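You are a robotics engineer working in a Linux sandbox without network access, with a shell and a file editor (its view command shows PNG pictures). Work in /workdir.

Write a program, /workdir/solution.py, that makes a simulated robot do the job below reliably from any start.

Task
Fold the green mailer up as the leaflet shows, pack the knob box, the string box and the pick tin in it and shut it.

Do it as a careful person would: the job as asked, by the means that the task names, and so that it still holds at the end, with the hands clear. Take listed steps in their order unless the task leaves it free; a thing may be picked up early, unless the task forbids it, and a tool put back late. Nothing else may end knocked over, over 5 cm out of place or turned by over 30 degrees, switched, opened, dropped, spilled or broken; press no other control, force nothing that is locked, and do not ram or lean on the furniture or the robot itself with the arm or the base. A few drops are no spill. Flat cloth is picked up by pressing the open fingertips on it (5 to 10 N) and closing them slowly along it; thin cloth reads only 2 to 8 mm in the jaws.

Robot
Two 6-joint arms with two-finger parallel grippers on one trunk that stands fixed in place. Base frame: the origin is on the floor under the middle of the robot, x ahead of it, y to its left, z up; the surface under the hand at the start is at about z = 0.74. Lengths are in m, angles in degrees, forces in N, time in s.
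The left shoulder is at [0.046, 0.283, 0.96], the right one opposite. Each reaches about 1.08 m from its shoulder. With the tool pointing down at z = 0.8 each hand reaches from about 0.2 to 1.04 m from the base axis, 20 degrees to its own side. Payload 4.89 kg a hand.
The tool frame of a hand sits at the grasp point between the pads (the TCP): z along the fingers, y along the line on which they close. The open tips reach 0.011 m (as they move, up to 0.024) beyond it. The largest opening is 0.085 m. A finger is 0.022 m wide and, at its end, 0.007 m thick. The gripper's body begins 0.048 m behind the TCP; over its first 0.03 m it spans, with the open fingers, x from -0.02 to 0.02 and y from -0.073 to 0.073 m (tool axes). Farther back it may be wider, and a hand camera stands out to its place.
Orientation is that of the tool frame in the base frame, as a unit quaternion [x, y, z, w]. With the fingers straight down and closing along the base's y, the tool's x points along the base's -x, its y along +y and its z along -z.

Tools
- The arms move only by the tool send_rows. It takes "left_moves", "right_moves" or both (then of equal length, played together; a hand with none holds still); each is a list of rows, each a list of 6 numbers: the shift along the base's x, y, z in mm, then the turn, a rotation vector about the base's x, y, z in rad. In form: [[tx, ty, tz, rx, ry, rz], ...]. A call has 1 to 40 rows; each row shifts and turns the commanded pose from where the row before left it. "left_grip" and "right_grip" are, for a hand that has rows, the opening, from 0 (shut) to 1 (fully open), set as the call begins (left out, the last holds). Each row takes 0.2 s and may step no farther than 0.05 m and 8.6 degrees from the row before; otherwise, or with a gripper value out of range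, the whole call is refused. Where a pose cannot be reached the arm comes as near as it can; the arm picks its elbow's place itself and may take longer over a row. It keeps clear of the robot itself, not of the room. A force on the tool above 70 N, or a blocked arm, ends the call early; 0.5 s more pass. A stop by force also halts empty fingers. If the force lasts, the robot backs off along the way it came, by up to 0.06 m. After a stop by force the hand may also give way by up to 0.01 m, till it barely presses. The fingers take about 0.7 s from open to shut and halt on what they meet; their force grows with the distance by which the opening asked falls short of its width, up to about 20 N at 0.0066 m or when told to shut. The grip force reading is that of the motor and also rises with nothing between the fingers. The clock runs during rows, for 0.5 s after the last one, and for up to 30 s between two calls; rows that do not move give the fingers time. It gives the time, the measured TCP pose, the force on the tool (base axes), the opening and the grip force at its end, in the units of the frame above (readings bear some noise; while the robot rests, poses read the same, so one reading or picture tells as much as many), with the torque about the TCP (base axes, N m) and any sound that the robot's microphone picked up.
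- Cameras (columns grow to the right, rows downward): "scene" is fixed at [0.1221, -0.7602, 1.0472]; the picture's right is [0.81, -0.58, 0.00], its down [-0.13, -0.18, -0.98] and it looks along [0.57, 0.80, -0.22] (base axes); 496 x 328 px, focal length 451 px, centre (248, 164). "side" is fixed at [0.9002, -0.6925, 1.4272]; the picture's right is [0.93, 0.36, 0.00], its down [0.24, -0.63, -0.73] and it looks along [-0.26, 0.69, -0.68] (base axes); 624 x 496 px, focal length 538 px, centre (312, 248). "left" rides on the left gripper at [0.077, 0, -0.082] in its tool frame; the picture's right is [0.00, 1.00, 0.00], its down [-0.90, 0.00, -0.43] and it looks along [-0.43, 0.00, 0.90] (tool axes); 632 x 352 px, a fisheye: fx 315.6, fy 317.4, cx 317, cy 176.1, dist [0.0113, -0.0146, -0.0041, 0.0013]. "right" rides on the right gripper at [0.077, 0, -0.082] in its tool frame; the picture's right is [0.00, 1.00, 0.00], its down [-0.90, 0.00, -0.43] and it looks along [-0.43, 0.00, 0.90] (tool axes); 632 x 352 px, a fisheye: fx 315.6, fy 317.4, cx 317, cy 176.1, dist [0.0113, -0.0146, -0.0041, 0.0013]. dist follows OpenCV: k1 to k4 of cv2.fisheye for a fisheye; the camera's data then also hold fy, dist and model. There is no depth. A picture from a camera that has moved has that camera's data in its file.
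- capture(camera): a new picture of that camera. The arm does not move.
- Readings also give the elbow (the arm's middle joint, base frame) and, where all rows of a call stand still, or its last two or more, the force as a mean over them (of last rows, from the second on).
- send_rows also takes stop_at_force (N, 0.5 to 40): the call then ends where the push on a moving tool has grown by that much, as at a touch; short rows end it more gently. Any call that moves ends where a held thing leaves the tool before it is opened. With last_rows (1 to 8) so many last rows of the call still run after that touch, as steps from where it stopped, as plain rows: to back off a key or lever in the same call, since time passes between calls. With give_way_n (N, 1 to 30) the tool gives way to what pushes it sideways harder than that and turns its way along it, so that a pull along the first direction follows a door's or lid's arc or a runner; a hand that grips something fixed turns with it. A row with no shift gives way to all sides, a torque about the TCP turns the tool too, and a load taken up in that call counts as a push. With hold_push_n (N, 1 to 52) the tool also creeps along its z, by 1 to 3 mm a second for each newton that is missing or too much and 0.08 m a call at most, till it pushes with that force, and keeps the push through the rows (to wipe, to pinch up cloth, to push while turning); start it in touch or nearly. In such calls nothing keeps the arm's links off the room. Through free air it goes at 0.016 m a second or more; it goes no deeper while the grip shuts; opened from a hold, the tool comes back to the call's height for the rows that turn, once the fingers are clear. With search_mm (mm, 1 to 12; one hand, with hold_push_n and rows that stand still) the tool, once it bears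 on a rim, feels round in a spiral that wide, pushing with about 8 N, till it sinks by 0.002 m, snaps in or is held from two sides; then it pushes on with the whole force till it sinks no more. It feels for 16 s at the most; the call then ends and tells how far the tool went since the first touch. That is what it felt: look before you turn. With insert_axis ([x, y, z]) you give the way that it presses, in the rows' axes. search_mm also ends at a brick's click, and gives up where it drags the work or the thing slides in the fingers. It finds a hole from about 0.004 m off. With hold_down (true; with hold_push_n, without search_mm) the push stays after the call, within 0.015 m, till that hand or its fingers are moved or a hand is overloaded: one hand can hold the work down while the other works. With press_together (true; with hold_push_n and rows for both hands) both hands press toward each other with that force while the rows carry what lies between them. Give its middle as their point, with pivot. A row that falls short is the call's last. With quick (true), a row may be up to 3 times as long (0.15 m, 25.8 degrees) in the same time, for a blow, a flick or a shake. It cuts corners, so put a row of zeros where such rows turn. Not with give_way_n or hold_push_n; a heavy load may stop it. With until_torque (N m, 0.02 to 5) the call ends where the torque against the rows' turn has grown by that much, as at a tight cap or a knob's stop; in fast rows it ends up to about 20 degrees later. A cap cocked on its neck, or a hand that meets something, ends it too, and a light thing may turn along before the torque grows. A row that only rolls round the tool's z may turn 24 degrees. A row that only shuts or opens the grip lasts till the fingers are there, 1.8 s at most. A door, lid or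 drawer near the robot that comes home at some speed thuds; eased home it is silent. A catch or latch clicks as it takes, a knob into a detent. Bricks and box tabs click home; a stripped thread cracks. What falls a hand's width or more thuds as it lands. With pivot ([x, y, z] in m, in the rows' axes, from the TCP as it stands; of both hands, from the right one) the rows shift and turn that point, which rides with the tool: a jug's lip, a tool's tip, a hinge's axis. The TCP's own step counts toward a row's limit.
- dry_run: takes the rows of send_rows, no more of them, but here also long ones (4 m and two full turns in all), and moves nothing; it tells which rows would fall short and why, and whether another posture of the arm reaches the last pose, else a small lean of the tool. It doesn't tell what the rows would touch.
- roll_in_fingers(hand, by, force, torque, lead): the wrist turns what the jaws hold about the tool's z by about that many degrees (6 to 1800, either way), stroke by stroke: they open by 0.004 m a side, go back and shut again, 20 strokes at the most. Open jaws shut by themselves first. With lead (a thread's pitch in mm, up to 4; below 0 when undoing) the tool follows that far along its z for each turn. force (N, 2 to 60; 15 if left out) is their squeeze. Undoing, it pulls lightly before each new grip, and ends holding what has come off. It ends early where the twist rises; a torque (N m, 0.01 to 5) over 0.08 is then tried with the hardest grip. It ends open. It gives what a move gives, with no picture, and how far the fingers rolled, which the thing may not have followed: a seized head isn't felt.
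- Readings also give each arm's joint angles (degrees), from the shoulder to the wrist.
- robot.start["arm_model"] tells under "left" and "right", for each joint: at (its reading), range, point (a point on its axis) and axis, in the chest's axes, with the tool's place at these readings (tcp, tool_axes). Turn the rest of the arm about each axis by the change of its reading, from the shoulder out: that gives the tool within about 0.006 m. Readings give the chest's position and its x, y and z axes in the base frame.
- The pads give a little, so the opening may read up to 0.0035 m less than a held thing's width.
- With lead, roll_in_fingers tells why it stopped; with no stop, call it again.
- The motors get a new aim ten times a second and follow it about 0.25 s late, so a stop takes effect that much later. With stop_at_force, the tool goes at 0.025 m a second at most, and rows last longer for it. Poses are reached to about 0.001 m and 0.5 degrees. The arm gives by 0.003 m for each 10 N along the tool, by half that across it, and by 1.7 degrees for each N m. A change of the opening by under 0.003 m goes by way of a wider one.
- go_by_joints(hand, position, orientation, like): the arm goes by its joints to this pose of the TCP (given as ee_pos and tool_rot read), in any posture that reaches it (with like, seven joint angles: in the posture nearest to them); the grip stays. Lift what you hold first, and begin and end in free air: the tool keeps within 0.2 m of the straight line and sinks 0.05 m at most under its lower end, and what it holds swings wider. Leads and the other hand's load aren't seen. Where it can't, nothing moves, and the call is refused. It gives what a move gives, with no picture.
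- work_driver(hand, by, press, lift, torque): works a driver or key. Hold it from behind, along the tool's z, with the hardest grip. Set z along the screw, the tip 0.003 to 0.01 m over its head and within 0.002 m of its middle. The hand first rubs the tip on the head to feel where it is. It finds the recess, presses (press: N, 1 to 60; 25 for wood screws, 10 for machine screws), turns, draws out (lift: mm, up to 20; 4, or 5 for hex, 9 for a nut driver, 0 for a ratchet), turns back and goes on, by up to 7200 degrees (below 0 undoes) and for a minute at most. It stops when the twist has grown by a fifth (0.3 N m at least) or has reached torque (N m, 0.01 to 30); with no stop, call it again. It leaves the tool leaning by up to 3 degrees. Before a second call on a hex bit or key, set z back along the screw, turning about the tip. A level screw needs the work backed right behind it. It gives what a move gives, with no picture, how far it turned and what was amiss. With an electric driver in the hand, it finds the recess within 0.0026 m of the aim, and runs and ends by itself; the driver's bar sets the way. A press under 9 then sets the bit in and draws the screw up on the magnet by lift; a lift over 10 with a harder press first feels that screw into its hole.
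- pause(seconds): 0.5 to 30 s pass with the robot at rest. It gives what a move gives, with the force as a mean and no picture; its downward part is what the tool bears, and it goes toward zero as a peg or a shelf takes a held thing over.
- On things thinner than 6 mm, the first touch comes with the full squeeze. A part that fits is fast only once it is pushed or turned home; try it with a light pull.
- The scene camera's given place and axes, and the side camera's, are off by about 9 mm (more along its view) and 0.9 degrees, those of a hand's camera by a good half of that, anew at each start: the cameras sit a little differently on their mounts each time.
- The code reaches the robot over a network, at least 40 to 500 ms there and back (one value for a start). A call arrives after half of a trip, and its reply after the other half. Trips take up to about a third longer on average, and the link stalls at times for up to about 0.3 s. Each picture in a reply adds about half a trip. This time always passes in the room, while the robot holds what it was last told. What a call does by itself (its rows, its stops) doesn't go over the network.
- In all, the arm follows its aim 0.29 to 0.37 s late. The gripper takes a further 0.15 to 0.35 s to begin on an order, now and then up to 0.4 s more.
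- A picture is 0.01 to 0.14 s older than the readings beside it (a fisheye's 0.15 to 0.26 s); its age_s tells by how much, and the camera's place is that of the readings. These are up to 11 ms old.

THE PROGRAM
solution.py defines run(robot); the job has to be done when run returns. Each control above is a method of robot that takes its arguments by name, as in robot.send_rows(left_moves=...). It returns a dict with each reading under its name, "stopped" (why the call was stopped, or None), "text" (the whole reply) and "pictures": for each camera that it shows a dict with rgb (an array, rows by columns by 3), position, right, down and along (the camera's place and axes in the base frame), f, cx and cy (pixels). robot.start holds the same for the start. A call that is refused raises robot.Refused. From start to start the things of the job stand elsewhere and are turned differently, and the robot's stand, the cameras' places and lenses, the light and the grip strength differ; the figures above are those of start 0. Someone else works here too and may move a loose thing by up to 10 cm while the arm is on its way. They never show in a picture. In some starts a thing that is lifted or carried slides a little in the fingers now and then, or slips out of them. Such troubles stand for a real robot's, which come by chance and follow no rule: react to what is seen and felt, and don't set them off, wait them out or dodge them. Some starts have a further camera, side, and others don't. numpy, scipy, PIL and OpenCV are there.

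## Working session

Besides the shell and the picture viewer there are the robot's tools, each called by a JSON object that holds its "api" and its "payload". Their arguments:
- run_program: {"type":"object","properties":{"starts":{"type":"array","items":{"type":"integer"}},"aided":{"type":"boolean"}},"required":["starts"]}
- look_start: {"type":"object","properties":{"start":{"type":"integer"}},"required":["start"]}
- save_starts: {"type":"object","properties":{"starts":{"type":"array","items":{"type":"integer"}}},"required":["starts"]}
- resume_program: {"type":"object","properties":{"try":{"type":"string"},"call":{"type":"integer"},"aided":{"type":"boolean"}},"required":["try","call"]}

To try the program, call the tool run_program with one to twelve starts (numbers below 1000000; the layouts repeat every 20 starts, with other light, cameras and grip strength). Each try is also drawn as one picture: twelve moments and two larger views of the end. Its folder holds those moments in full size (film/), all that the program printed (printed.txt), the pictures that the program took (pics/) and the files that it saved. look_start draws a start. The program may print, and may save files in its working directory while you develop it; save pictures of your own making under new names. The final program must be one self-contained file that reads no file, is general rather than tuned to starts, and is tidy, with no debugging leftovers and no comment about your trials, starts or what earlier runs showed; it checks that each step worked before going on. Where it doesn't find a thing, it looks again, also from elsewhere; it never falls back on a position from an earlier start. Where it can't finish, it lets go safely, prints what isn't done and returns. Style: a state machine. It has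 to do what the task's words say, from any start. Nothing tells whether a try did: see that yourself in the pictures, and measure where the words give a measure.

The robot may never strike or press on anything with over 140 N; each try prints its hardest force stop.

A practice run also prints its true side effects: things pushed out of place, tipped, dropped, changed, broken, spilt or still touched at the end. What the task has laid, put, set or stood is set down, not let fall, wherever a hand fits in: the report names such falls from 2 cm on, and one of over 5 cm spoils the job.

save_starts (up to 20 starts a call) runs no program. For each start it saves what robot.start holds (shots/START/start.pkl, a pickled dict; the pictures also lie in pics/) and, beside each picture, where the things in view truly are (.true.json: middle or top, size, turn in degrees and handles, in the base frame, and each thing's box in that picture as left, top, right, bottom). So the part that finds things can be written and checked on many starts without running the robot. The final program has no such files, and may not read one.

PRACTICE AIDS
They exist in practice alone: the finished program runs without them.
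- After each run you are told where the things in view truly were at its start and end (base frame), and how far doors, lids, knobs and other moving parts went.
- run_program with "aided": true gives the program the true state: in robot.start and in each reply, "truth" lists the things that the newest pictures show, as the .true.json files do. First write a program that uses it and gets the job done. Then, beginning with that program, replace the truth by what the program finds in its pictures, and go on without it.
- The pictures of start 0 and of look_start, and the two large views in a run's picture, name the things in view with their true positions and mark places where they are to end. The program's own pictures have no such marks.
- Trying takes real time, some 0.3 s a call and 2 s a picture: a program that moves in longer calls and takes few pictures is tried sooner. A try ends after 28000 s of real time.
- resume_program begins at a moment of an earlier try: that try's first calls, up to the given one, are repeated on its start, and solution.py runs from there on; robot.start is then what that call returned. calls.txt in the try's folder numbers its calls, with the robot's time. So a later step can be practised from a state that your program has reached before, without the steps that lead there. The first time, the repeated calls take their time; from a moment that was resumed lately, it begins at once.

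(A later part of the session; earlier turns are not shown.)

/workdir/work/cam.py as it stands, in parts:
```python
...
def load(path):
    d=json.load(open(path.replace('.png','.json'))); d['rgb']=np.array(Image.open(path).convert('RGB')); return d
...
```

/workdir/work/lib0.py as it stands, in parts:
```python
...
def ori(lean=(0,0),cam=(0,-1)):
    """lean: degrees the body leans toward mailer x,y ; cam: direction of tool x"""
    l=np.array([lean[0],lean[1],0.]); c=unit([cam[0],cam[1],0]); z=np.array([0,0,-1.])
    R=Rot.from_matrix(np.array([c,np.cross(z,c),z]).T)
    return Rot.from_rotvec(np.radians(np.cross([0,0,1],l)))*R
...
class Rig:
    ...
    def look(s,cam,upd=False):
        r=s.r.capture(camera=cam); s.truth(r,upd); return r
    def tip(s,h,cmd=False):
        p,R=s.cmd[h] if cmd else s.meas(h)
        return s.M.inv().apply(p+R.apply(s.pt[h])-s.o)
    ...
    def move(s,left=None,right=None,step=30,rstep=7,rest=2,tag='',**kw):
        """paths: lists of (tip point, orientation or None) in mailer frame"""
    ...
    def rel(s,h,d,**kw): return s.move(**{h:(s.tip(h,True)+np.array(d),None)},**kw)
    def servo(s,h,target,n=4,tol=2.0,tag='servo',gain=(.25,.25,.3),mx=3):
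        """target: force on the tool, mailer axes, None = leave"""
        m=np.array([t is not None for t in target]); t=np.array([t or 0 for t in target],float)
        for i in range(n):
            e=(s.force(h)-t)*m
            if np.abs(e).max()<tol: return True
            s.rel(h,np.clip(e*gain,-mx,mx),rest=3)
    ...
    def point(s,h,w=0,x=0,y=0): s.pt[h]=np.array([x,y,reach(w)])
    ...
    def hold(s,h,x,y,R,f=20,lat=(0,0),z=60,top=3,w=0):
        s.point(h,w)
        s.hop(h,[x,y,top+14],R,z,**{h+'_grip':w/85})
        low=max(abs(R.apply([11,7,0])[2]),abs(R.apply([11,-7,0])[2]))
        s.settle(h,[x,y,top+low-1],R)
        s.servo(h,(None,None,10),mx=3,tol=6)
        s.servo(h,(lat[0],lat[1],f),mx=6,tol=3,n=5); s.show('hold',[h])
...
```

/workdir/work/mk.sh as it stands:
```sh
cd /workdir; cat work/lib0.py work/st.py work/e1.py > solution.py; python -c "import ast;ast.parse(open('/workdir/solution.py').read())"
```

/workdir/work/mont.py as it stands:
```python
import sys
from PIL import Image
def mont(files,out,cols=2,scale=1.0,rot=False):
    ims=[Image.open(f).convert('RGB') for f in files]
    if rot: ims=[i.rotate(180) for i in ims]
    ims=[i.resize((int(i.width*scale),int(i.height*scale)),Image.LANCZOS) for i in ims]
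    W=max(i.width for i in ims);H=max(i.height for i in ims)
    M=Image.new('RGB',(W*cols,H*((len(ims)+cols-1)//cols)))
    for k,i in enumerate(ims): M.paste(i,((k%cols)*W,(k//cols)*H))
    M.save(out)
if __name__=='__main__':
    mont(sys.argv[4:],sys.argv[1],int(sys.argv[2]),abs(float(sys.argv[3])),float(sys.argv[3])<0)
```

```bash
cd /workdir; ls runs/035_start14/pics/*left.png | tail -22 | tr '\n' ' '; python work/mont.py work/a.png 3 0.8 $(ls runs/035_start14/pics/*left.png | awk -F/ '$4>="274"' | head -12)
```

```text
runs/035_start14/pics/279_left.png runs/035_start14/pics/287_left.png runs/035_start14/pics/294_left.png runs/035_start14/pics/299_left.png runs/035_start14/pics/308_left.png runs/035_start14/pics/314_left.png runs/035_start14/pics/320_left.png runs/035_start14/pics/330_left.png runs/035_start14/pics/332_left.png runs/035_start14/pics/405_left.png 
```

View /workdir/work/a.png

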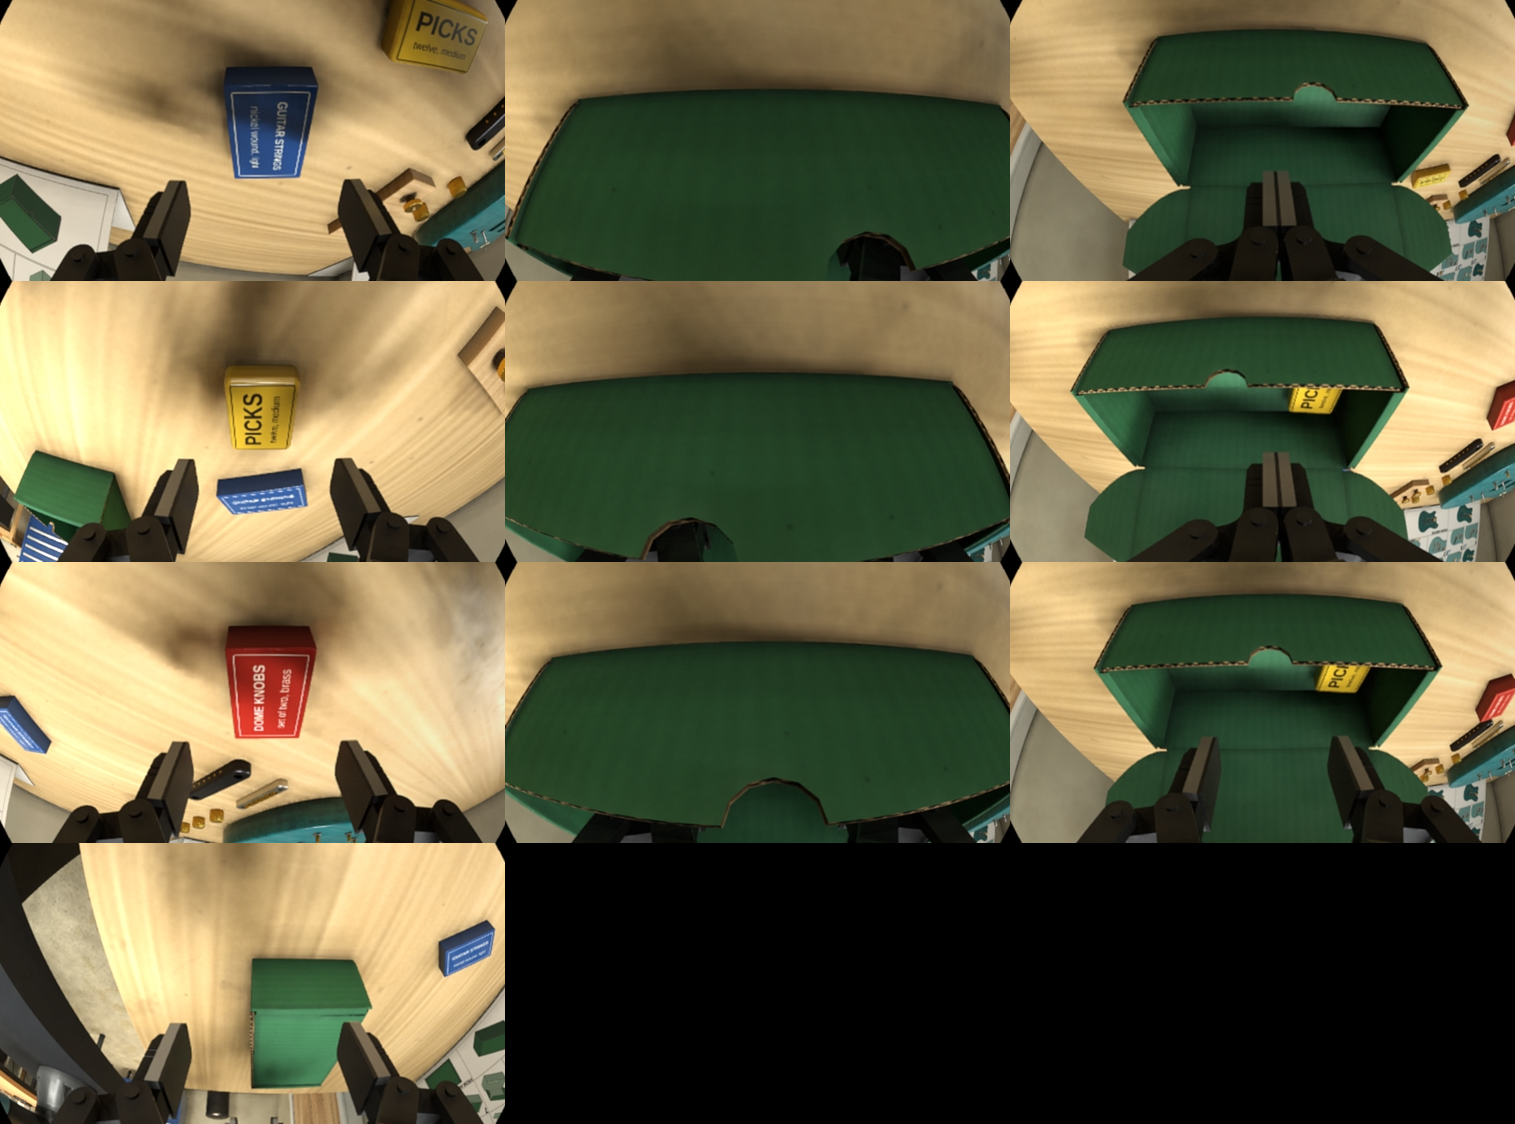

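```bash
cd /workdir; python - <<'E'
import pickle,numpy as np,glob,json
for s in range(20):
    d=pickle.load(open(f'shots/{s}/start.pkl','rb'))
    seen={}
    for f in glob.glob(f'shots/{s}/pics/*.true.json'):
        for t in json.load(open(f))['things']: seen[t['name']]=t
    print(s,np.round(d['left_ee_pos'],2),np.round(d['right_ee_pos'],2),np.round(d['right_tool_rot'],1),seen['green mailer']['foot_top_z'],np.round(d['chest position'],3), [seen[k]['centre'][:2] for k in ('tailpiece','thumbwheel block','saddle bridge') if k in seen][:1])
E
cat > work/e1.py <<'E'
def run(robot):
    g=Rig(robot); g.truth=(lambda f:lambda r,upd=False:[g.things.update({t['name']:t}) for t in r.get('truth',[])])(0)
    def frame(x,y,yaw): g.o=np.array([x,y,740.]); g.yaw=yaw; g.M=Rot.from_euler('z',yaw,degrees=True)
    frame(0,0,0)
    for h in ('left','right'): g.point(h,85)
    g.move(left=(g.tip('left')*[1,1,0]+[0,0,380],None),right=(g.tip('right')*[1,1,0]+[0,0,380],None),step=45,rest=0)
    for L,R in (((([420,100,400]),ori((18,0),(-1,0))),([420,-280,400],ori((18,0),(-1,0)))),
                (([550,120,370],ori((0,0),(0,1))),([550,-330,370],ori((0,10),(0,-1)))),
                (([580,120,370],ori((0,0),(-1,0))),([580,-220,370],ori((0,0),(-1,0))))):
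        g.move(left=L,right=R,step=45,rstep=8,rest=1); g.look('left'); g.look('right')
    t=g.things['green mailer']; c=np.array(t['centre'][:2])*1000; y0=t['yaw']
    tp=g.things['tailpiece']; ty=(tp['yaw']+93+90)%180-90; Z=lambda a:Rot.from_euler('z',a,degrees=True)
    goal=np.array(tp['centre'])*1000+Z(ty).apply([-125,-430,0]); goal[2]=0; gy=-90+ty/2
    d=(gy-y0+180)%360-180; c=np.r_[c,0]
    A=c+Z(y0).apply([0,35,0]); B=goal+Z(gy).apply([0,35,0])
    s=1 if Z(y0+d/2).apply([1,0,0])@[.7,-.7,0]>0 else -1
    k=min((1,-1),key=lambda k:Z(y0+d/2).apply([k,0,0])[0])
    def P(m,a,z): return (m+Z(a).apply([129*s,-35,z]),Z(a)*ori((0,0),(k,0)))
    g.move(left=([450,330,300],None),step=45,rest=0)
    p,R=P(A,y0,0); g.hold('right',p[0],p[1],R,18,z=100,w=78); z=g.tip('right',True)[2]
    g.move(right=[P(B,y0,z)],step=15,tag='shift',rest=3); g.servo('right',(None,None,18),tol=4); z=g.tip('right',True)[2]
    g.move(right=[P(B,y0+d*u,z) for u in np.linspace(0,1,int(abs(d)/6)+2)[1:]],tag='turn',rest=3)
    g.rel('right',[0,0,40])
    frame(goal[0],goal[1],gy); g.point('right',85)
    for h,s in (('right',1),('left',-1)):
        for p,R in (([0,-10,200],ori((0,12))),([130*s,40,200],ori((-5*s,0),(s,0))),([120*s,-90,130],ori((15*s,-15),(s,-1)))):
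            g.move(**{h:(p,R),h+'_grip':1},step=45,rstep=8,rest=1); g.look(h)
        g.move(**{h:([330*s,-20,200],ori())},step=45,rest=0)
    t=g.things['green mailer']; print('turn',d,'err',np.array(t['centre'])*1000-goal,t['yaw']-gy)
E
sh work/mk.sh
```

```text
0 [0.67 0.22 0.99] [ 0.65 -0.35  0.98] [0. 1. 0. 0.] [0.74, 0.743] [0.   0.   0.96] [[0.66, 0.22]]
1 [0.68 0.29 0.97] [ 0.64 -0.18  1.07] [0. 1. 0. 0.] [0.74, 0.743] [-0.    0.    0.96] [[0.66, 0.37]]
2 [0.58 0.22 0.99] [ 0.63 -0.37  1.05] [0. 1. 0. 0.] [0.74, 0.743] [-0.    0.    0.96] []
3 [0.64 0.25 0.98] [ 0.61 -0.24  1.03] [0. 1. 0. 0.] [0.74, 0.743] [0.   0.   0.96] [[0.56, 0.27]]
4 [0.56 0.3  0.98] [ 0.61 -0.28  1.01] [0. 1. 0. 0.] [0.74, 0.743] [-0.    0.    0.96] [[0.66, 0.32]]
5 [0.58 0.26 1.  ] [ 0.56 -0.25  0.99] [0. 1. 0. 0.] [0.74, 0.743] [-0.    0.    0.96] [[0.56, 0.27]]
6 [0.56 0.38 1.05] [ 0.66 -0.24  0.99] [0. 1. 0. 0.] [0.74, 0.743] [-0.   -0.    0.96] [[0.56, 0.37]]
7 [0.61 0.33 1.07] [ 0.56 -0.28  1.03] [0. 1. 0. 0.] [0.74, 0.743] [-0.   -0.    0.96] [[0.61, 0.27]]
8 [0.67 0.18 1.02] [ 0.53 -0.3   1.08] [0. 1. 0. 0.] [0.74, 0.743] [-0.   -0.    0.96] [[0.56, 0.22]]
9 [0.55 0.26 1.07] [ 0.53 -0.19  1.02] [0. 1. 0. 0.] [0.74, 0.743] [0.   0.   0.96] [[0.61, 0.32]]
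10 [0.66 0.2  1.01] [ 0.66 -0.44  1.  ] [0. 1. 0. 0.] [0.74, 0.743] [-0.   -0.    0.96] [[0.56, 0.22]]
11 [0.68 0.28 1.05] [ 0.62 -0.31  1.06] [0. 1. 0. 0.] [0.74, 0.743] [-0.   -0.    0.96] [[0.61, 0.27]]
12 [0.52 0.21 1.02] [ 0.61 -0.37  1.01] [0. 1. 0. 0.] [0.74, 0.743] [ 0.   -0.    0.96] [[0.61, 0.27]]
13 [0.59 0.31 1.06] [ 0.55 -0.13  1.06] [0. 1. 0. 0.] [0.74, 0.743] [ 0.   -0.    0.96] [[0.66, 0.37]]
14 [0.62 0.29 1.06] [ 0.6  -0.3   0.98] [0. 1. 0. 0.] [0.74, 0.743] [-0.   -0.    0.96] [[0.61, 0.22]]
15 [0.59 0.21 0.98] [ 0.67 -0.24  1.05] [0. 1. 0. 0.] [0.74, 0.743] [0.   0.   0.96] [[0.66, 0.27]]
16 [0.65 0.24 1.05] [ 0.55 -0.23  1.03] [0. 1. 0. 0.] [0.74, 0.743] [0.   0.   0.96] [[0.73, 0.26]]
17 [0.67 0.24 1.05] [ 0.65 -0.28  1.07] [0. 1. 0. 0.] [0.74, 0.743] [0.   0.   0.96] [[0.56, 0.32]]
18 [0.56 0.26 1.04] [ 0.67 -0.26  1.04] [0. 1. 0. 0.] [0.74, 0.743] [ 0.   -0.    0.96] [[0.61, 0.32]]
19 [0.68 0.32 1.01] [ 0.51 -0.24  1.06] [0. 1. 0. 0.] [0.74, 0.743] [-0.    0.    0.96] [[0.61, 0.27]]
```

{"api": "run_program", "payload": {"starts": [100,102,105,108,109,112,113,117], "aided": true}}

```text
start 100: the program ran to its end; ended at 76 s after 38 calls; force stops 0; side effects: none; picture: runs/036_start100/film.png
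truly, at the start (base frame, m): green mailer middle [0.695, -0.131, 0.741], turned 134.0 degrees; knob box middle [0.563, 0.145, 0.751], turned 85.0 degrees; green mailer inside top [0.692, -0.134, 0.743], turned 134.0 degrees; string box middle [0.674, 0.119, 0.749], turned 151.0 degrees; pick tin middle [0.766, 0.03, 0.748], turned 64.0 degrees; tailpiece middle [0.66, 0.22, 0.746], turned -93.0 degrees; thumbwheel middle [0.79, 0.21, 0.765], turned -90.0 degrees; saddle bridge middle [0.66, 0.283, 0.747], turned -87.0 degrees; dome knob middle [0.76, 0.283, 0.749], turned -90.0 degrees; thumbwheel middle [0.83, 0.21, 0.765], turned -90.0 degrees; dome knob middle [0.818, 0.283, 0.749], turned -90.0 degrees; thumbwheel block middle [0.83, 0.21, 0.754], turned -90.0 degrees; switch tip middle [0.87, 0.21, 0.763], turned -90.0 degrees; green mailer left lid wing middle [0.654, -0.322, 0.741], turned to 0.0 degrees (shut 90.0, open 0.0); dome knob middle [0.876, 0.283, 0.749], turned -90.0 degrees; green mailer left back ear middle [0.718, -0.271, 0.741], turned to 0.0 degrees (shut 90.0, open 0.0)
truly, at the end (base frame, m): green mailer middle [0.523, -0.105, 0.742], turned -176.0 degrees; knob box middle [0.563, 0.145, 0.751], turned 85.0 degrees; green mailer inside top [0.523, -0.109, 0.743], turned -176.0 degrees; string box middle [0.674, 0.119, 0.749], turned 151.0 degrees; pick tin middle [0.766, 0.03, 0.748], turned 64.0 degrees; green mailer front wall middle [0.517, -0.024, 0.742], turned to 0.4 degrees (shut 90.0, open 0.0); tailpiece middle [0.66, 0.22, 0.746], turned -93.0 degrees; green mailer left front ear middle [0.634, -0.016, 0.742], turned to 0.5 degrees (shut 90.0, open 0.0); green mailer right front ear middle [0.399, -0.034, 0.742], turned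 to 0.6 degrees (shut 90.0, open 0.0); green mailer tuck flap middle [0.541, -0.344, 0.742], turned to 0.0 degrees (shut 90.0, open 0.0); saddle bridge middle [0.66, 0.283, 0.747], turned -87.0 degrees; green mailer left outer wall middle [0.651, -0.095, 0.742], turned to 0.4 degrees (shut 90.0, open 0.0); green mailer right outer wall middle [0.394, -0.115, 0.742], turned to 0.2 degrees (shut 90.0, open 0.0); green mailer left wall top middle [0.685, -0.093, 0.742], turned to 0.4 degrees (shut 90.0, open 0.0); thumbwheel middle [0.79, 0.21, 0.765], turned -90.0 degrees; green mailer lid middle [0.535, -0.267, 0.742], turned to -0.0 degrees (shut 90.0, open 0.0)
truly, parts that move: green mailer left lid wing turns from 90 (shut) to 0 (open) degrees: 0 at the start, 0 to 0.3 on the way, 0.3 at the end; green mailer left back ear turns from 90 (shut) to 0 (open) degrees: 0 at the start, 0 to 0.4 on the way, 0.4 at the end; green mailer lid turns from 90 (shut) to 0 (open) degrees: -0 at the start, -0 to -0 on the way, -0 at the end; green mailer tuck flap turns from 90 (shut) to 0 (open) degrees: -0 at the start, -0 to -0 on the way, 0 at the end; green mailer right lid wing turns from 90 (shut) to 0 (open) degrees: 0 at the start, 0 to 0 on the way, 0 at the end; green mailer right inner wall turns from 90 (shut) to 0 (open) degrees: -0 at the start, -0 to -0 on the way, -0 at the end; green mailer right wall top turns from 90 (shut) to 0 (open) degrees: -0 at the start, -0.1 to -0 on the way, -0.1 at the end; green mailer right front ear turns from 90 (shut) to 0 (open) degrees: -0 at the start, -0 to 0.6 on the way, 0.6 at the end
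  T M[0. 0. 1.] yaw 134.0 tilt 0 
18 hold  R[ 786.1 -222.6    1.8] F[-2.5  0.8 16.6] w79.4
19 shift  R[ 689.6 -276.5    1. ] F[ 5.3  2.1 15.2] w80.8
21 restore L[448.3 329.5 300.5] F[0.3 0.1 0.1] w85.3 
22 turnagain  R[539.1 -80.8   0.6] F[ 6.1 -3.5 18.8] w81.2
24 restore L[449.2 330.2 300.6] F[-0.3 -0.2  0.1] w85.3 
25 again  R[534.3 -81.8  32. ] F[-0.1 -0.1  0.1] w78.6
turn 136.0 err [-12. 105. 742.] -86.0

start 102: the program crashed; ended at 11 s after 10 calls; force stops 0; side effects: none; picture: runs/036_start102/film.png
truly, at the start (base frame, m): green mailer middle [0.721, -0.076, 0.741], turned 75.0 degrees; knob box middle [0.962, -0.126, 0.751], turned -82.0 degrees; green mailer inside top [0.717, -0.074, 0.743], turned 75.0 degrees; string box middle [0.679, 0.175, 0.749], turned 74.0 degrees; pick tin middle [0.913, 0.027, 0.748], turned -16.0 degrees; green mailer left inner wall middle [0.67, -0.265, 0.741], turned to -0.0 degrees (shut 90.0, open 0.0); green mailer left wall top middle [0.679, -0.233, 0.741], turned to -0.0 degrees (shut 90.0, open 0.0); green mailer left outer wall middle [0.687, -0.2, 0.741], turned to -0.0 degrees (shut 90.0, open 0.0); green mailer left front ear middle [0.768, -0.21, 0.741], turned to -0.0 degrees (shut 90.0, open 0.0); leaflet middle [0.978, -0.326, 0.888], turned -135.0 degrees; green mailer left back ear middle [0.613, -0.168, 0.741], turned to 0.0 degrees (shut 90.0, open 0.0); green mailer right lid wing middle [0.592, 0.072, 0.741], turned to 0.0 degrees (shut 90.0, open 0.0); green mailer right back ear middle [0.673, 0.059, 0.741], turned to 0.0 degrees (shut 90.0, open 0.0); green mailer left lid wing middle [0.536, -0.139, 0.741], turned to 0.0 degrees (shut 90.0, open 0.0); green mailer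 right inner wall middle [0.772, 0.114, 0.741], turned to -0.0 degrees (shut 90.0, open 0.0); green mailer front wall middle [0.8, -0.097, 0.741], turned to 0.0 degrees (shut 90.0, open 0.0)
truly, at the end (base frame, m): green mailer middle [0.721, -0.076, 0.741], turned 75.0 degrees; knob box middle [0.962, -0.126, 0.751], turned -82.0 degrees; green mailer inside top [0.717, -0.074, 0.743], turned 75.0 degrees; string box middle [0.679, 0.175, 0.749], turned 74.0 degrees; pick tin middle [0.913, 0.027, 0.748], turned -16.0 degrees; green mailer right lid wing middle [0.592, 0.072, 0.741], turned to 0.0 degrees (shut 90.0, open 0.0); green mailer left back ear middle [0.613, -0.168, 0.741], turned to 0.0 degrees (shut 90.0, open 0.0); green mailer left lid wing middle [0.536, -0.139, 0.741], turned to 0.0 degrees (shut 90.0, open 0.0); green mailer left wall top middle [0.679, -0.233, 0.741], turned to -0.0 degrees (shut 90.0, open 0.0); green mailer left inner wall middle [0.67, -0.265, 0.741], turned to -0.0 degrees (shut 90.0, open 0.0); green mailer left outer wall middle [0.687, -0.2, 0.741], turned to -0.0 degrees (shut 90.0, open 0.0); green mailer right back ear middle [0.673, 0.059, 0.741], turned to 0.0 degrees (shut 90.0, open 0.0); green mailer lid middle [0.564, -0.033, 0.741], turned to -0.0 degrees (shut 90.0, open 0.0); green mailer tuck flap middle [0.49, -0.014, 0.741], turned to -0.0 degrees (shut 90.0, open 0.0); green mailer back wall middle [0.641, -0.054, 0.741], turned to -0.0 degrees (shut 90.0, open 0.0); green mailer left front ear middle [0.768, -0.21, 0.741], turned to -0.0 degrees (shut 90.0, open 0.0)
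truly, parts that move: green mailer left inner wall turns from 90 (shut) to 0 (open) degrees: -0 at the start, -0 to -0 on the way, -0 at the end; green mailer left wall top turns from 90 (shut) to 0 (open) degrees: -0 at the start, -0 to -0 on the way, -0 at the end; green mailer left outer wall turns from 90 (shut) to 0 (open) degrees: -0 at the start, -0 to -0 on the way, -0 at the end; green mailer left front ear turns from 90 (shut) to 0 (open) degrees: -0 at the start, -0 to -0 on the way, -0 at the end; green mailer left back ear turns from 90 (shut) to 0 (open) degrees: 0 at the start, 0 to 0 on the way, 0 at the end; green mailer right lid wing turns from 90 (shut) to 0 (open) degrees: 0 at the start, 0 to 0 on the way, 0 at the end; green mailer right back ear turns from 90 (shut) to 0 (open) degrees: 0 at the start, 0 to 0 on the way, 0 at the end; green mailer left lid wing turns from 90 (shut) to 0 (open) degrees: 0 at the start, 0 to 0 on the way, 0 at the end
  T M[0. 0. 1.] yaw 75.0 tilt 0 
Traceback (most recent call last):
  File "solution.py", line 284, in run
    tp=g.things['tailpiece']; ty=(tp['yaw']+93+90)%180-90; Z=lambda a:Rot.from_euler('z',a,degrees=True)
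       ~~~~~~~~^^^^^^^^^^^^^
KeyError: 'tailpiece'

start 105: the program ran to its end; ended at 74 s after 36 calls; force stops 0; side effects: none; picture: runs/036_start105/film.png
truly, at the start (base frame, m): green mailer middle [0.509, -0.044, 0.741], turned -144.0 degrees; knob box middle [0.568, 0.183, 0.751], turned -51.0 degrees; green mailer inside top [0.512, -0.047, 0.743], turned -144.0 degrees; string box middle [0.419, 0.13, 0.749], turned -63.0 degrees; pick tin middle [0.777, 0.044, 0.748], turned 73.0 degrees; tailpiece middle [0.56, 0.27, 0.746], turned -93.0 degrees; saddle bridge middle [0.56, 0.333, 0.747], turned -87.0 degrees; thumbwheel middle [0.69, 0.26, 0.765], turned -90.0 degrees; dome knob middle [0.66, 0.333, 0.749], turned -90.0 degrees; green mailer back wall middle [0.558, -0.11, 0.741], turned to -0.0 degrees (shut 90.0, open 0.0); green mailer lid middle [0.606, -0.174, 0.741], turned to -0.0 degrees (shut 90.0, open 0.0); thumbwheel middle [0.73, 0.26, 0.765], turned -90.0 degrees; green mailer right back ear middle [0.462, -0.178, 0.741], turned to 0.0 degrees (shut 90.0, open 0.0); dome knob middle [0.718, 0.333, 0.749], turned -90.0 degrees; green mailer right lid wing middle [0.517, -0.239, 0.741], turned to 0.0 degrees (shut 90.0, open 0.0); thumbwheel block middle [0.73, 0.26, 0.754], turned -90.0 degrees
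truly, at the end (base frame, m): green mailer middle [0.446, -0.125, 0.742], turned -117.0 degrees; knob box middle [0.568, 0.183, 0.751], turned -51.0 degrees; green mailer inside top [0.449, -0.127, 0.743], turned -117.0 degrees; string box middle [0.419, 0.13, 0.749], turned -63.0 degrees; pick tin middle [0.777, 0.044, 0.748], turned 73.0 degrees; green mailer left front ear middle [0.426, 0.016, 0.742], turned to 0.0 degrees (shut 90.0, open 0.0); green mailer left inner wall middle [0.533, 0.05, 0.742], turned to 0.0 degrees (shut 90.0, open 0.0); tailpiece middle [0.56, 0.27, 0.746], turned -93.0 degrees; green mailer left wall top middle [0.519, 0.02, 0.742], turned to 0.0 degrees (shut 90.0, open 0.0); green mailer right inner wall middle [0.358, -0.3, 0.742], turned to 0.1 degrees (shut 90.0, open 0.0); green mailer left outer wall middle [0.503, -0.01, 0.742], turned to 0.0 degrees (shut 90.0, open 0.0); saddle bridge middle [0.56, 0.333, 0.747], turned -87.0 degrees; green mailer right wall top middle [0.373, -0.271, 0.742], turned to 0.0 degrees (shut 90.0, open 0.0); green mailer right back ear middle [0.465, -0.266, 0.742], turned to -0.0 degrees (shut 90.0, open 0.0); green mailer right lid wing middle [0.542, -0.296, 0.742], turned to 0.1 degrees (shut 90.0, open 0.0); green mailer right outer wall middle [0.388, -0.241, 0.742], turned to -0.0 degrees (shut 90.0, open 0.0)
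truly, parts that move: green mailer back wall turns from 90 (shut) to 0 (open) degrees: -0 at the start, -0 to -0 on the way, -0 at the end; green mailer lid turns from 90 (shut) to 0 (open) degrees: -0 at the start, -0 to -0 on the way, 0 at the end; green mailer right back ear turns from 90 (shut) to 0 (open) degrees: 0 at the start, 0 to 0.2 on the way, -0 at the end; green mailer right lid wing turns from 90 (shut) to 0 (open) degrees: 0 at the start, 0 to 0.1 on the way, 0.1 at the end; green mailer right outer wall turns from 90 (shut) to 0 (open) degrees: -0 at the start, -0 to -0 on the way, -0 at the end; green mailer left back ear turns from 90 (shut) to 0 (open) degrees: 0 at the start, 0 to 0 on the way, 0 at the end; green mailer tuck flap turns from 90 (shut) to 0 (open) degrees: -0 at the start, -0 to -0 on the way, -0 at the end; green mailer front wall turns from 90 (shut) to 0 (open) degrees: 0 at the start, 0 to 0.2 on the way, 0.2 at the end
  T M[0. 0. 1.] yaw -144.0 tilt 0 
17 hold  R[ 404.4 -120.2    1.7] F[ 0.1 -1.3 16. ] w79.9
18 shift  R[ 346.3 -206.6   -0.1] F[ 1.7  3.4 10.5] w80.5
20 turn  R[ 435.  -289.6   -3.7] F[-0.9  0.1  7.4] w81.8
22 restore L[449.4 330.5 300.4] F[ 0.  -0.1  0.1] w85.4 
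23 again  R[ 434.7 -289.    33.1] F[-0.3  0.2  0.1] w78.7
turn 54.0 err [ 11.  35. 742.] -27.0

start 108: the program ran to its end; ended at 52 s after 34 calls; force stops 0; side effects: none; picture: runs/036_start108/film.png
truly, at the start (base frame, m): green mailer middle [0.444, -0.223, 0.741], turned -126.0 degrees; knob box middle [0.736, 0.028, 0.751], turned -93.0 degrees; green mailer inside top [0.447, -0.225, 0.743], turned -126.0 degrees; string box middle [0.592, 0.126, 0.749], turned 99.0 degrees; pick tin middle [0.459, 0.042, 0.748], turned 109.0 degrees; thumbwheel middle [0.69, 0.21, 0.765], turned -90.0 degrees; tailpiece middle [0.56, 0.22, 0.746], turned -93.0 degrees; thumbwheel middle [0.73, 0.21, 0.765], turned -90.0 degrees; green mailer lid middle [0.576, -0.317, 0.741], turned to -0.0 degrees (shut 90.0, open 0.0); green mailer right lid wing middle [0.512, -0.406, 0.741], turned to 0.0 degrees (shut 90.0, open 0.0); green mailer tuck flap middle [0.638, -0.362, 0.741], turned to -0.0 degrees (shut 90.0, open 0.0); thumbwheel block middle [0.73, 0.21, 0.754], turned -90.0 degrees; switch tip middle [0.77, 0.21, 0.763], turned -90.0 degrees; dome knob middle [0.66, 0.283, 0.749], turned -90.0 degrees; green mailer back wall middle [0.511, -0.271, 0.741], turned to -0.0 degrees (shut 90.0, open 0.0); saddle bridge middle [0.56, 0.283, 0.747], turned -87.0 degrees
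truly, at the end (base frame, m): green mailer middle [0.451, -0.215, 0.742], turned -106.0 degrees; knob box middle [0.736, 0.028, 0.751], turned -93.0 degrees; green mailer inside top [0.454, -0.216, 0.743], turned -106.0 degrees; string box middle [0.592, 0.126, 0.749], turned 99.0 degrees; pick tin middle [0.459, 0.042, 0.748], turned 109.0 degrees; green mailer right inner wall middle [0.395, -0.403, 0.742], turned to 0.0 degrees (shut 90.0, open 0.0); green mailer right wall top middle [0.405, -0.371, 0.742], turned to 1.0 degrees (shut 90.0, open 0.0); tailpiece middle [0.56, 0.22, 0.746], turned -93.0 degrees; green mailer left inner wall middle [0.506, -0.027, 0.742], turned to 0.0 degrees (shut 90.0, open 0.0); green mailer left wall top middle [0.497, -0.059, 0.742], turned to 0.0 degrees (shut 90.0, open 0.0); green mailer left front ear middle [0.406, -0.08, 0.742], turned to 0.0 degrees (shut 90.0, open 0.0); green mailer right outer wall middle [0.414, -0.339, 0.742], turned to -0.0 degrees (shut 90.0, open 0.0); green mailer right back ear middle [0.495, -0.351, 0.742], turned to 0.0 degrees (shut 90.0, open 0.0); saddle bridge middle [0.56, 0.283, 0.747], turned -87.0 degrees; green mailer left outer wall middle [0.487, -0.091, 0.741], turned to 0.0 degrees (shut 90.0, open 0.0); green mailer right lid wing middle [0.576, -0.366, 0.742], turned to 0.2 degrees (shut 90.0, open 0.0)
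truly, parts that move: green mailer lid turns from 90 (shut) to 0 (open) degrees: -0 at the start, -0 to -0 on the way, -0 at the end; green mailer right lid wing turns from 90 (shut) to 0 (open) degrees: 0 at the start, 0 to 0.2 on the way, 0.2 at the end; green mailer tuck flap turns from 90 (shut) to 0 (open) degrees: -0 at the start, -0 to -0 on the way, -0 at the end; green mailer back wall turns from 90 (shut) to 0 (open) degrees: -0 at the start, -0 to -0 on the way, 0 at the end; green mailer right back ear turns from 90 (shut) to 0 (open) degrees: 0 at the start, 0 to 0.2 on the way, 0 at the end; green mailer right outer wall turns from 90 (shut) to 0 (open) degrees: -0 at the start, -0.1 to -0 on the way, -0 at the end; green mailer right wall top turns from 90 (shut) to 0 (open) degrees: -0 at the start, -0 to 1 on the way, 1 at the end; green mailer right front ear turns from 90 (shut) to 0 (open) degrees: -0 at the start, -0 to 0.3 on the way, 0.3 at the end
  T M[0. 0. 1.] yaw -126.0 tilt 0 
16 hold  R[ 368.5 -328.3    1.8] F[-0.9 -0.2 15.6] w80.4
17 shift  R[ 367.9 -298.4    1.1] F[-0.6 -6.2 15.9] w80.4
18 turn  R[ 435.3 -340.3    1.3] F[-4.7  3.6 16.5] w80.4
20 restore L[449.6 329.7 300.5] F[ 0.5 -0.1 -0.1] w85.0 
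21 again  R[ 434.1 -338.4   35.1] F[-0.4  0.1 -0.1] w77.9
turn 36.0 err [ 16.  -5. 742.] -16.0

start 109: the program ran to its end; ended at 74 s after 39 calls; force stops 0; side effects: none; picture: runs/036_start109/film.png
truly, at the start (base frame, m): green mailer middle [0.539, -0.17, 0.741], turned 50.0 degrees; knob box middle [0.555, 0.136, 0.751], turned -38.0 degrees; green mailer inside top [0.536, -0.168, 0.743], turned 50.0 degrees; string box middle [0.799, 0.172, 0.749], turned -91.0 degrees; pick tin middle [0.726, 0.119, 0.748], turned -3.0 degrees; thumbwheel middle [0.74, 0.31, 0.765], turned -90.0 degrees; thumbwheel middle [0.78, 0.31, 0.765], turned -90.0 degrees; tailpiece middle [0.61, 0.32, 0.746], turned -93.0 degrees; thumbwheel block middle [0.78, 0.31, 0.754], turned -90.0 degrees; switch tip middle [0.82, 0.31, 0.763], turned -90.0 degrees; dome knob middle [0.71, 0.383, 0.749], turned -90.0 degrees; saddle bridge middle [0.61, 0.383, 0.747], turned -87.0 degrees; dome knob middle [0.768, 0.383, 0.749], turned -90.0 degrees; green mailer left front ear middle [0.524, -0.312, 0.741], turned to -0.0 degrees (shut 90.0, open 0.0); green mailer right inner wall middle [0.665, -0.021, 0.741], turned to -0.0 degrees (shut 90.0, open 0.0); dome knob middle [0.826, 0.383, 0.749], turned -90.0 degrees
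truly, at the end (base frame, m): green mailer middle [0.464, -0.205, 0.742], turned -3.0 degrees; knob box middle [0.555, 0.136, 0.751], turned -38.0 degrees; green mailer inside top [0.464, -0.201, 0.743], turned -3.0 degrees; string box middle [0.799, 0.172, 0.749], turned -91.0 degrees; pick tin middle [0.726, 0.119, 0.748], turned -3.0 degrees; green mailer front wall middle [0.459, -0.286, 0.742], turned to 0.2 degrees (shut 90.0, open 0.0); tailpiece middle [0.61, 0.32, 0.746], turned -93.0 degrees; green mailer right front ear middle [0.577, -0.291, 0.742], turned to 0.4 degrees (shut 90.0, open 0.0); green mailer tuck flap middle [0.476, 0.034, 0.742], turned to 0.0 degrees (shut 90.0, open 0.0); green mailer left front ear middle [0.342, -0.279, 0.742], turned to 0.4 degrees (shut 90.0, open 0.0); saddle bridge middle [0.61, 0.383, 0.747], turned -87.0 degrees; green mailer right outer wall middle [0.592, -0.212, 0.742], turned to 0.4 degrees (shut 90.0, open 0.0); green mailer lid middle [0.472, -0.043, 0.742], turned to 0.0 degrees (shut 90.0, open 0.0); green mailer left outer wall middle [0.335, -0.198, 0.742], turned to 0.2 degrees (shut 90.0, open 0.0); thumbwheel middle [0.74, 0.31, 0.765], turned -90.0 degrees; green mailer left lid wing middle [0.363, -0.037, 0.742], turned to 0.4 degrees (shut 90.0, open 0.0)
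truly, parts that move: green mailer left front ear turns from 90 (shut) to 0 (open) degrees: -0 at the start, -0 to 0.4 on the way, 0.4 at the end; green mailer right inner wall turns from 90 (shut) to 0 (open) degrees: -0 at the start, -0 to -0 on the way, -0 at the end; green mailer front wall turns from 90 (shut) to 0 (open) degrees: 0 at the start, 0 to 0.2 on the way, 0.2 at the end; green mailer left outer wall turns from 90 (shut) to 0 (open) degrees: -0 at the start, -0 to 0.4 on the way, 0.2 at the end; green mailer left wall top turns from 90 (shut) to 0 (open) degrees: -0 at the start, -0 to -0 on the way, -0 at the end; green mailer left inner wall turns from 90 (shut) to 0 (open) degrees: -0 at the start, -0 to -0 on the way, 0 at the end; green mailer left back ear turns from 90 (shut) to 0 (open) degrees: 0 at the start, 0 to 0.1 on the way, 0.1 at the end; green mailer right lid wing turns from 90 (shut) to 0 (open) degrees: 0 at the start, 0 to 0.3 on the way, 0.3 at the end
  T M[0. 0. 1.] yaw 50.0 tilt 0 
18 hold  R[622.1 -71.5   1.7] F[-0.6  2.2 16.9] w80.4
19 shift  R[630.7 -37.4   0. ] F[-0.6 -5.1 13.4] w80.7
22 restore L[449.2 330.  299.9] F[ 0.1 -0.1  0. ] w84.9 
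23 turnagain  R[ 491.6 -239.5    0.2] F[ 6.3 -0.9 20.2] w81.0
25 restore L[449.4 330.1 299.8] F[ 0.3 -0.1  0.2] w84.9 
26 again  R[ 484.3 -238.    33.3] F[-0.4  0.3  0.1] w78.1
turn -140.0 err [-21. -95. 742.] 87.0

start 112: the program ran to its end; ended at 64 s after 39 calls; force stops 0; side effects: none; picture: runs/036_start112/film.png
truly, at the start (base frame, m): green mailer middle [0.691, -0.154, 0.741], turned 108.0 degrees; knob box middle [0.805, 0.001, 0.751], turned 169.0 degrees; green mailer inside top [0.687, -0.156, 0.743], turned 108.0 degrees; string box middle [0.387, 0.073, 0.749], turned 78.0 degrees; pick tin middle [0.778, 0.086, 0.748], turned 147.0 degrees; thumbwheel middle [0.74, 0.26, 0.765], turned -90.0 degrees; tailpiece middle [0.61, 0.27, 0.746], turned -93.0 degrees; green mailer left lid wing middle [0.571, -0.309, 0.741], turned to 0.0 degrees (shut 90.0, open 0.0); green mailer lid middle [0.536, -0.205, 0.741], turned to -0.0 degrees (shut 90.0, open 0.0); thumbwheel middle [0.78, 0.26, 0.765], turned -90.0 degrees; green mailer tuck flap middle [0.464, -0.229, 0.741], turned to -0.0 degrees (shut 90.0, open 0.0); saddle bridge middle [0.61, 0.333, 0.747], turned -87.0 degrees; dome knob middle [0.71, 0.333, 0.749], turned -90.0 degrees; green mailer left back ear middle [0.651, -0.291, 0.741], turned to 0.0 degrees (shut 90.0, open 0.0); thumbwheel block middle [0.78, 0.26, 0.754], turned -90.0 degrees; green mailer back wall middle [0.613, -0.18, 0.741], turned to -0.0 degrees (shut 90.0, open 0.0)
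truly, at the end (base frame, m): green mailer middle [0.531, -0.027, 0.741], turned 148.0 degrees; knob box middle [0.805, 0.001, 0.751], turned 169.0 degrees; green mailer inside top [0.529, -0.031, 0.743], turned 148.0 degrees; string box middle [0.32, 0.109, 0.749], turned 58.0 degrees; pick tin middle [0.778, 0.086, 0.748], turned 147.0 degrees; green mailer right front ear middle [0.474, 0.103, 0.742], turned to 0.5 degrees (shut 90.0, open 0.0); green mailer right wall top middle [0.393, 0.059, 0.742], turned to 0.2 degrees (shut 90.0, open 0.0); green mailer right inner wall middle [0.365, 0.077, 0.742], turned to 0.3 degrees (shut 90.0, open 0.0); green mailer right outer wall middle [0.422, 0.041, 0.742], turned to 0.3 degrees (shut 90.0, open 0.0); green mailer front wall middle [0.574, 0.042, 0.742], turned to 0.6 degrees (shut 90.0, open 0.0); tailpiece middle [0.61, 0.27, 0.746], turned -93.0 degrees; saddle bridge middle [0.61, 0.333, 0.747], turned -87.0 degrees; green mailer right back ear middle [0.389, -0.033, 0.742], turned to 0.6 degrees (shut 90.0, open 0.0); green mailer tuck flap middle [0.403, -0.23, 0.742], turned to 0.0 degrees (shut 90.0, open 0.0); green mailer back wall middle [0.487, -0.097, 0.742], turned to 0.1 degrees (shut 90.0, open 0.0); thumbwheel middle [0.74, 0.26, 0.765], turned -90.0 degrees
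truly, parts that move: green mailer left lid wing turns from 90 (shut) to 0 (open) degrees: 0 at the start, 0 to 0.4 on the way, 0.4 at the end; green mailer lid turns from 90 (shut) to 0 (open) degrees: -0 at the start, -0.1 to -0 on the way, -0.1 at the end; green mailer tuck flap turns from 90 (shut) to 0 (open) degrees: -0 at the start, -0 to -0 on the way, 0 at the end; green mailer left back ear turns from 90 (shut) to 0 (open) degrees: 0 at the start, 0 to 0.9 on the way, 0.7 at the end; green mailer back wall turns from 90 (shut) to 0 (open) degrees: -0 at the start, -0 to 0.1 on the way, 0.1 at the end; green mailer right inner wall turns from 90 (shut) to 0 (open) degrees: -0 at the start, -0 to 0.3 on the way, 0.3 at the end; green mailer right wall top turns from 90 (shut) to 0 (open) degrees: -0 at the start, -0 to 0.2 on the way, 0.2 at the end; green mailer right outer wall turns from 90 (shut) to 0 (open) degrees: -0 at the start, -0 to 0.3 on the way, 0.3 at the end
  T M[0. 0. 1.] yaw 108.0 tilt 0 
17 hold  R[ 731.3 -277.1    1.9] F[ 0.1 -0.3 15. ] w78.9
19 restore L[449.3 330.2 300.6] F[0.  0.1 0.3] w85.2 
20 shiftagain  R[ 598.1 -272.2    1.5] F[ 5.6 -0.4 15.8] w79.6
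22 restore L[450.  330.3 299.6] F[0.1 0.2 0.2] w85.2 
23 turnagain  R[489.  -31.1  -1.5] F[ 3.9 -3.  15.1] w80.8
25 restore L[450.1 330.1 299.7] F[ 0.4 -0.1  0.4] w85.2 
26 again  R[485.2 -31.7  34.7] F[-0.5 -0.1  0.3] w78.3
turn 162.0 err [ 46. 133. 741.] 238.0

start 113: the program ran to its end; ended at 68 s after 38 calls; force stops 0; side effects: none; picture: runs/036_start113/film.png
truly, at the start (base frame, m): green mailer middle [0.719, -0.035, 0.741], turned 131.0 degrees; knob box middle [0.536, 0.198, 0.751], turned -47.0 degrees; green mailer inside top [0.716, -0.038, 0.743], turned 131.0 degrees; string box middle [0.666, 0.298, 0.749], turned -81.0 degrees; pick tin middle [0.825, 0.222, 0.748], turned 112.0 degrees; green mailer back wall middle [0.657, -0.089, 0.741], turned to -0.0 degrees (shut 90.0, open 0.0); green mailer lid middle [0.597, -0.142, 0.741], turned to -0.0 degrees (shut 90.0, open 0.0); green mailer left lid wing middle [0.669, -0.224, 0.741], turned to 0.0 degrees (shut 90.0, open 0.0); green mailer left back ear middle [0.736, -0.177, 0.741], turned to 0.0 degrees (shut 90.0, open 0.0); tailpiece middle [0.66, 0.37, 0.746], turned -93.0 degrees; saddle bridge middle [0.66, 0.433, 0.747], turned -87.0 degrees; green mailer tuck flap middle [0.539, -0.193, 0.741], turned to -0.0 degrees (shut 90.0, open 0.0); green mailer left outer wall middle [0.804, -0.132, 0.741], turned to -0.0 degrees (shut 90.0, open 0.0); green mailer left wall top middle [0.827, -0.158, 0.741], turned to -0.0 degrees (shut 90.0, open 0.0); green mailer right lid wing middle [0.525, -0.06, 0.741], turned to 0.0 degrees (shut 90.0, open 0.0); green mailer right back ear middle [0.581, 0.0, 0.741], turned to 0.0 degrees (shut 90.0, open 0.0)
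truly, at the end (base frame, m): green mailer middle [0.497, 0.026, 0.742], turned -153.0 degrees; knob box middle [0.509, 0.223, 0.751], turned -61.0 degrees; green mailer inside top [0.499, 0.022, 0.743], turned -153.0 degrees; string box middle [0.666, 0.298, 0.749], turned -81.0 degrees; pick tin middle [0.825, 0.222, 0.748], turned 112.0 degrees; green mailer left front ear middle [0.566, 0.15, 0.742], turned to 0.4 degrees (shut 90.0, open 0.0); tailpiece middle [0.66, 0.37, 0.746], turned -93.0 degrees; green mailer front wall middle [0.461, 0.099, 0.742], turned to 0.3 degrees (shut 90.0, open 0.0); green mailer left outer wall middle [0.613, 0.083, 0.742], turned to 0.1 degrees (shut 90.0, open 0.0); green mailer left wall top middle [0.643, 0.098, 0.742], turned to 0.6 degrees (shut 90.0, open 0.0); saddle bridge middle [0.66, 0.433, 0.747], turned -87.0 degrees; green mailer tuck flap middle [0.604, -0.188, 0.742], turned to 0.0 degrees (shut 90.0, open 0.0); green mailer left inner wall middle [0.672, 0.113, 0.742], turned to 0.0 degrees (shut 90.0, open 0.0); green mailer right lid wing middle [0.472, -0.168, 0.742], turned to 0.2 degrees (shut 90.0, open 0.0); thumbwheel middle [0.79, 0.36, 0.765], turned -90.0 degrees; green mailer right front ear middle [0.356, 0.045, 0.742], turned to 0.3 degrees (shut 90.0, open 0.0)
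truly, parts that move: green mailer back wall turns from 90 (shut) to 0 (open) degrees: -0 at the start, -0 to -0 on the way, 0 at the end; green mailer lid turns from 90 (shut) to 0 (open) degrees: -0 at the start, -0 to -0 on the way, -0 at the end; green mailer left lid wing turns from 90 (shut) to 0 (open) degrees: 0 at the start, 0 to 0.3 on the way, 0.3 at the end; green mailer left back ear turns from 90 (shut) to 0 (open) degrees: 0 at the start, 0 to 0.4 on the way, 0.4 at the end; green mailer tuck flap turns from 90 (shut) to 0 (open) degrees: -0 at the start, -0 to -0 on the way, 0 at the end; green mailer left outer wall turns from 90 (shut) to 0 (open) degrees: -0 at the start, -0 to 0.2 on the way, 0.1 at the end; green mailer left wall top turns from 90 (shut) to 0 (open) degrees: -0 at the start, -0 to 0.6 on the way, 0.6 at the end; green mailer right lid wing turns from 90 (shut) to 0 (open) degrees: 0 at the start, 0 to 0.2 on the way, 0.2 at the end
  T M[0. 0. 1.] yaw 131.0 tilt 0 
18 hold  R[ 804.1 -133.     1.9] F[-2.  -0.3 16.5] w79.4
20 restore L[450.6 330.6 299.8] F[-0.2  0.1  0.2] w85.2 
21 shiftagain  R[ 687.3 -134.4    1.1] F[ 7.5 -1.6 18.7] w80.4
22 turn  R[541.3  69.9   0.7] F[ 7.6 -1.1 19.7] w80.9
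24 restore L[449.9 329.1 300.1] F[0.1 0.2 0.3] w85.2 
25 again  R[535.   68.9  35.3] F[-0.3 -0.1  0.2] w78.7
turn 139.0 err [-38.  86. 742.] -63.0

start 117: the program ran to its end; ended at 75 s after 39 calls; force stops 0; side effects: none; picture: runs/036_start117/film.png
truly, at the start (base frame, m): green mailer middle [0.486, -0.126, 0.741], turned 13.0 degrees; knob box middle [0.678, 0.069, 0.751], turned 173.0 degrees; green mailer inside top [0.485, -0.122, 0.743], turned 13.0 degrees; string box middle [0.489, 0.221, 0.749], turned 135.0 degrees; pick tin middle [0.734, 0.208, 0.748], turned -152.0 degrees; green mailer front wall middle [0.504, -0.206, 0.741], turned to 0.0 degrees (shut 90.0, open 0.0); green mailer right front ear middle [0.618, -0.179, 0.741], turned to -0.0 degrees (shut 90.0, open 0.0); green mailer right outer wall middle [0.612, -0.097, 0.741], turned to -0.0 degrees (shut 90.0, open 0.0); green mailer right wall top middle [0.645, -0.09, 0.741], turned to -0.0 degrees (shut 90.0, open 0.0); green mailer back wall middle [0.468, -0.046, 0.741], turned to -0.0 degrees (shut 90.0, open 0.0); green mailer right back ear middle [0.583, -0.021, 0.741], turned to 0.0 degrees (shut 90.0, open 0.0); green mailer right inner wall middle [0.677, -0.083, 0.741], turned to -0.0 degrees (shut 90.0, open 0.0); green mailer left front ear middle [0.389, -0.231, 0.741], turned to -0.0 degrees (shut 90.0, open 0.0); green mailer left outer wall middle [0.36, -0.155, 0.741], turned to -0.0 degrees (shut 90.0, open 0.0); green mailer left back ear middle [0.354, -0.073, 0.741], turned to 0.0 degrees (shut 90.0, open 0.0); green mailer left wall top middle [0.327, -0.162, 0.741], turned to -0.0 degrees (shut 90.0, open 0.0)
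truly, at the end (base frame, m): green mailer middle [0.409, -0.161, 0.742], turned -33.0 degrees; knob box middle [0.678, 0.069, 0.751], turned 173.0 degrees; green mailer inside top [0.412, -0.158, 0.743], turned -33.0 degrees; string box middle [0.489, 0.221, 0.749], turned 135.0 degrees; pick tin middle [0.734, 0.208, 0.748], turned -152.0 degrees; green mailer right front ear middle [0.465, -0.292, 0.742], turned to 0.2 degrees (shut 90.0, open 0.0); tailpiece middle [0.56, 0.32, 0.746], turned -93.0 degrees; green mailer left lid wing middle [0.405, 0.035, 0.742], turned to 0.1 degrees (shut 90.0, open 0.0); green mailer front wall middle [0.365, -0.23, 0.742], turned to 0.1 degrees (shut 90.0, open 0.0); saddle bridge middle [0.56, 0.383, 0.747], turned -87.0 degrees; green mailer tuck flap middle [0.538, 0.041, 0.742], turned to -0.0 degrees (shut 90.0, open 0.0); green mailer right wall top middle [0.547, -0.249, 0.742], turned to 0.6 degrees (shut 90.0, open 0.0); green mailer right outer wall middle [0.518, -0.231, 0.742], turned to 0.0 degrees (shut 90.0, open 0.0); green mailer right inner wall middle [0.574, -0.266, 0.742], turned to 0.0 degrees (shut 90.0, open 0.0); green mailer left back ear middle [0.354, -0.03, 0.742], turned to 0.2 degrees (shut 90.0, open 0.0); green mailer lid middle [0.497, -0.024, 0.742], turned to 0.0 degrees (shut 90.0, open 0.0)
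truly, parts that move: green mailer front wall turns from 90 (shut) to 0 (open) degrees: 0 at the start, 0 to 0.1 on the way, 0.1 at the end; green mailer right front ear turns from 90 (shut) to 0 (open) degrees: -0 at the start, -0 to 0.2 on the way, 0.2 at the end; green mailer right outer wall turns from 90 (shut) to 0 (open) degrees: -0 at the start, -0 to -0 on the way, 0 at the end; green mailer right wall top turns from 90 (shut) to 0 (open) degrees: -0 at the start, -0 to 0.9 on the way, 0.6 at the end; green mailer back wall turns from 90 (shut) to 0 (open) degrees: -0 at the start, -0 to -0 on the way, -0 at the end; green mailer right back ear turns from 90 (shut) to 0 (open) degrees: 0 at the start, 0 to 0.2 on the way, 0.2 at the end; green mailer right inner wall turns from 90 (shut) to 0 (open) degrees: -0 at the start, -0 to -0 on the way, 0 at the end; green mailer left front ear turns from 90 (shut) to 0 (open) degrees: -0 at the start, -0 to -0 on the way, 0 at the end
  T M[0. 0. 1.] yaw 13.0 tilt 0 
16 hold  R[612.1 -96.1   2.4] F[-2.3 -0.7 15. ] w78.1
18 restore L[449.3 329.4 299.4] F[ 0.3  0.1 -0.1] w85.1 
19 shiftagain  R[ 606.2 -112.3    1.9] F[ 1.7  2.4 13.2] w79.1
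22 restore L[449.6 329.6 299.6] F[-0.1  0.1  0. ] w85.1 
23 turnagain  R[ 441.2 -238.2    1.2] F[ 5.8  3.7 19.8] w79.9
25 restore L[450.  329.9 300.3] F[ 0.   0.1 -0.1] w85.1 
26 again  R[ 434.4 -238.9   34.5] F[-0.2  0.1  0.3] w78.5
turn -103.0 err [-26. -51. 742.] 57.0
```

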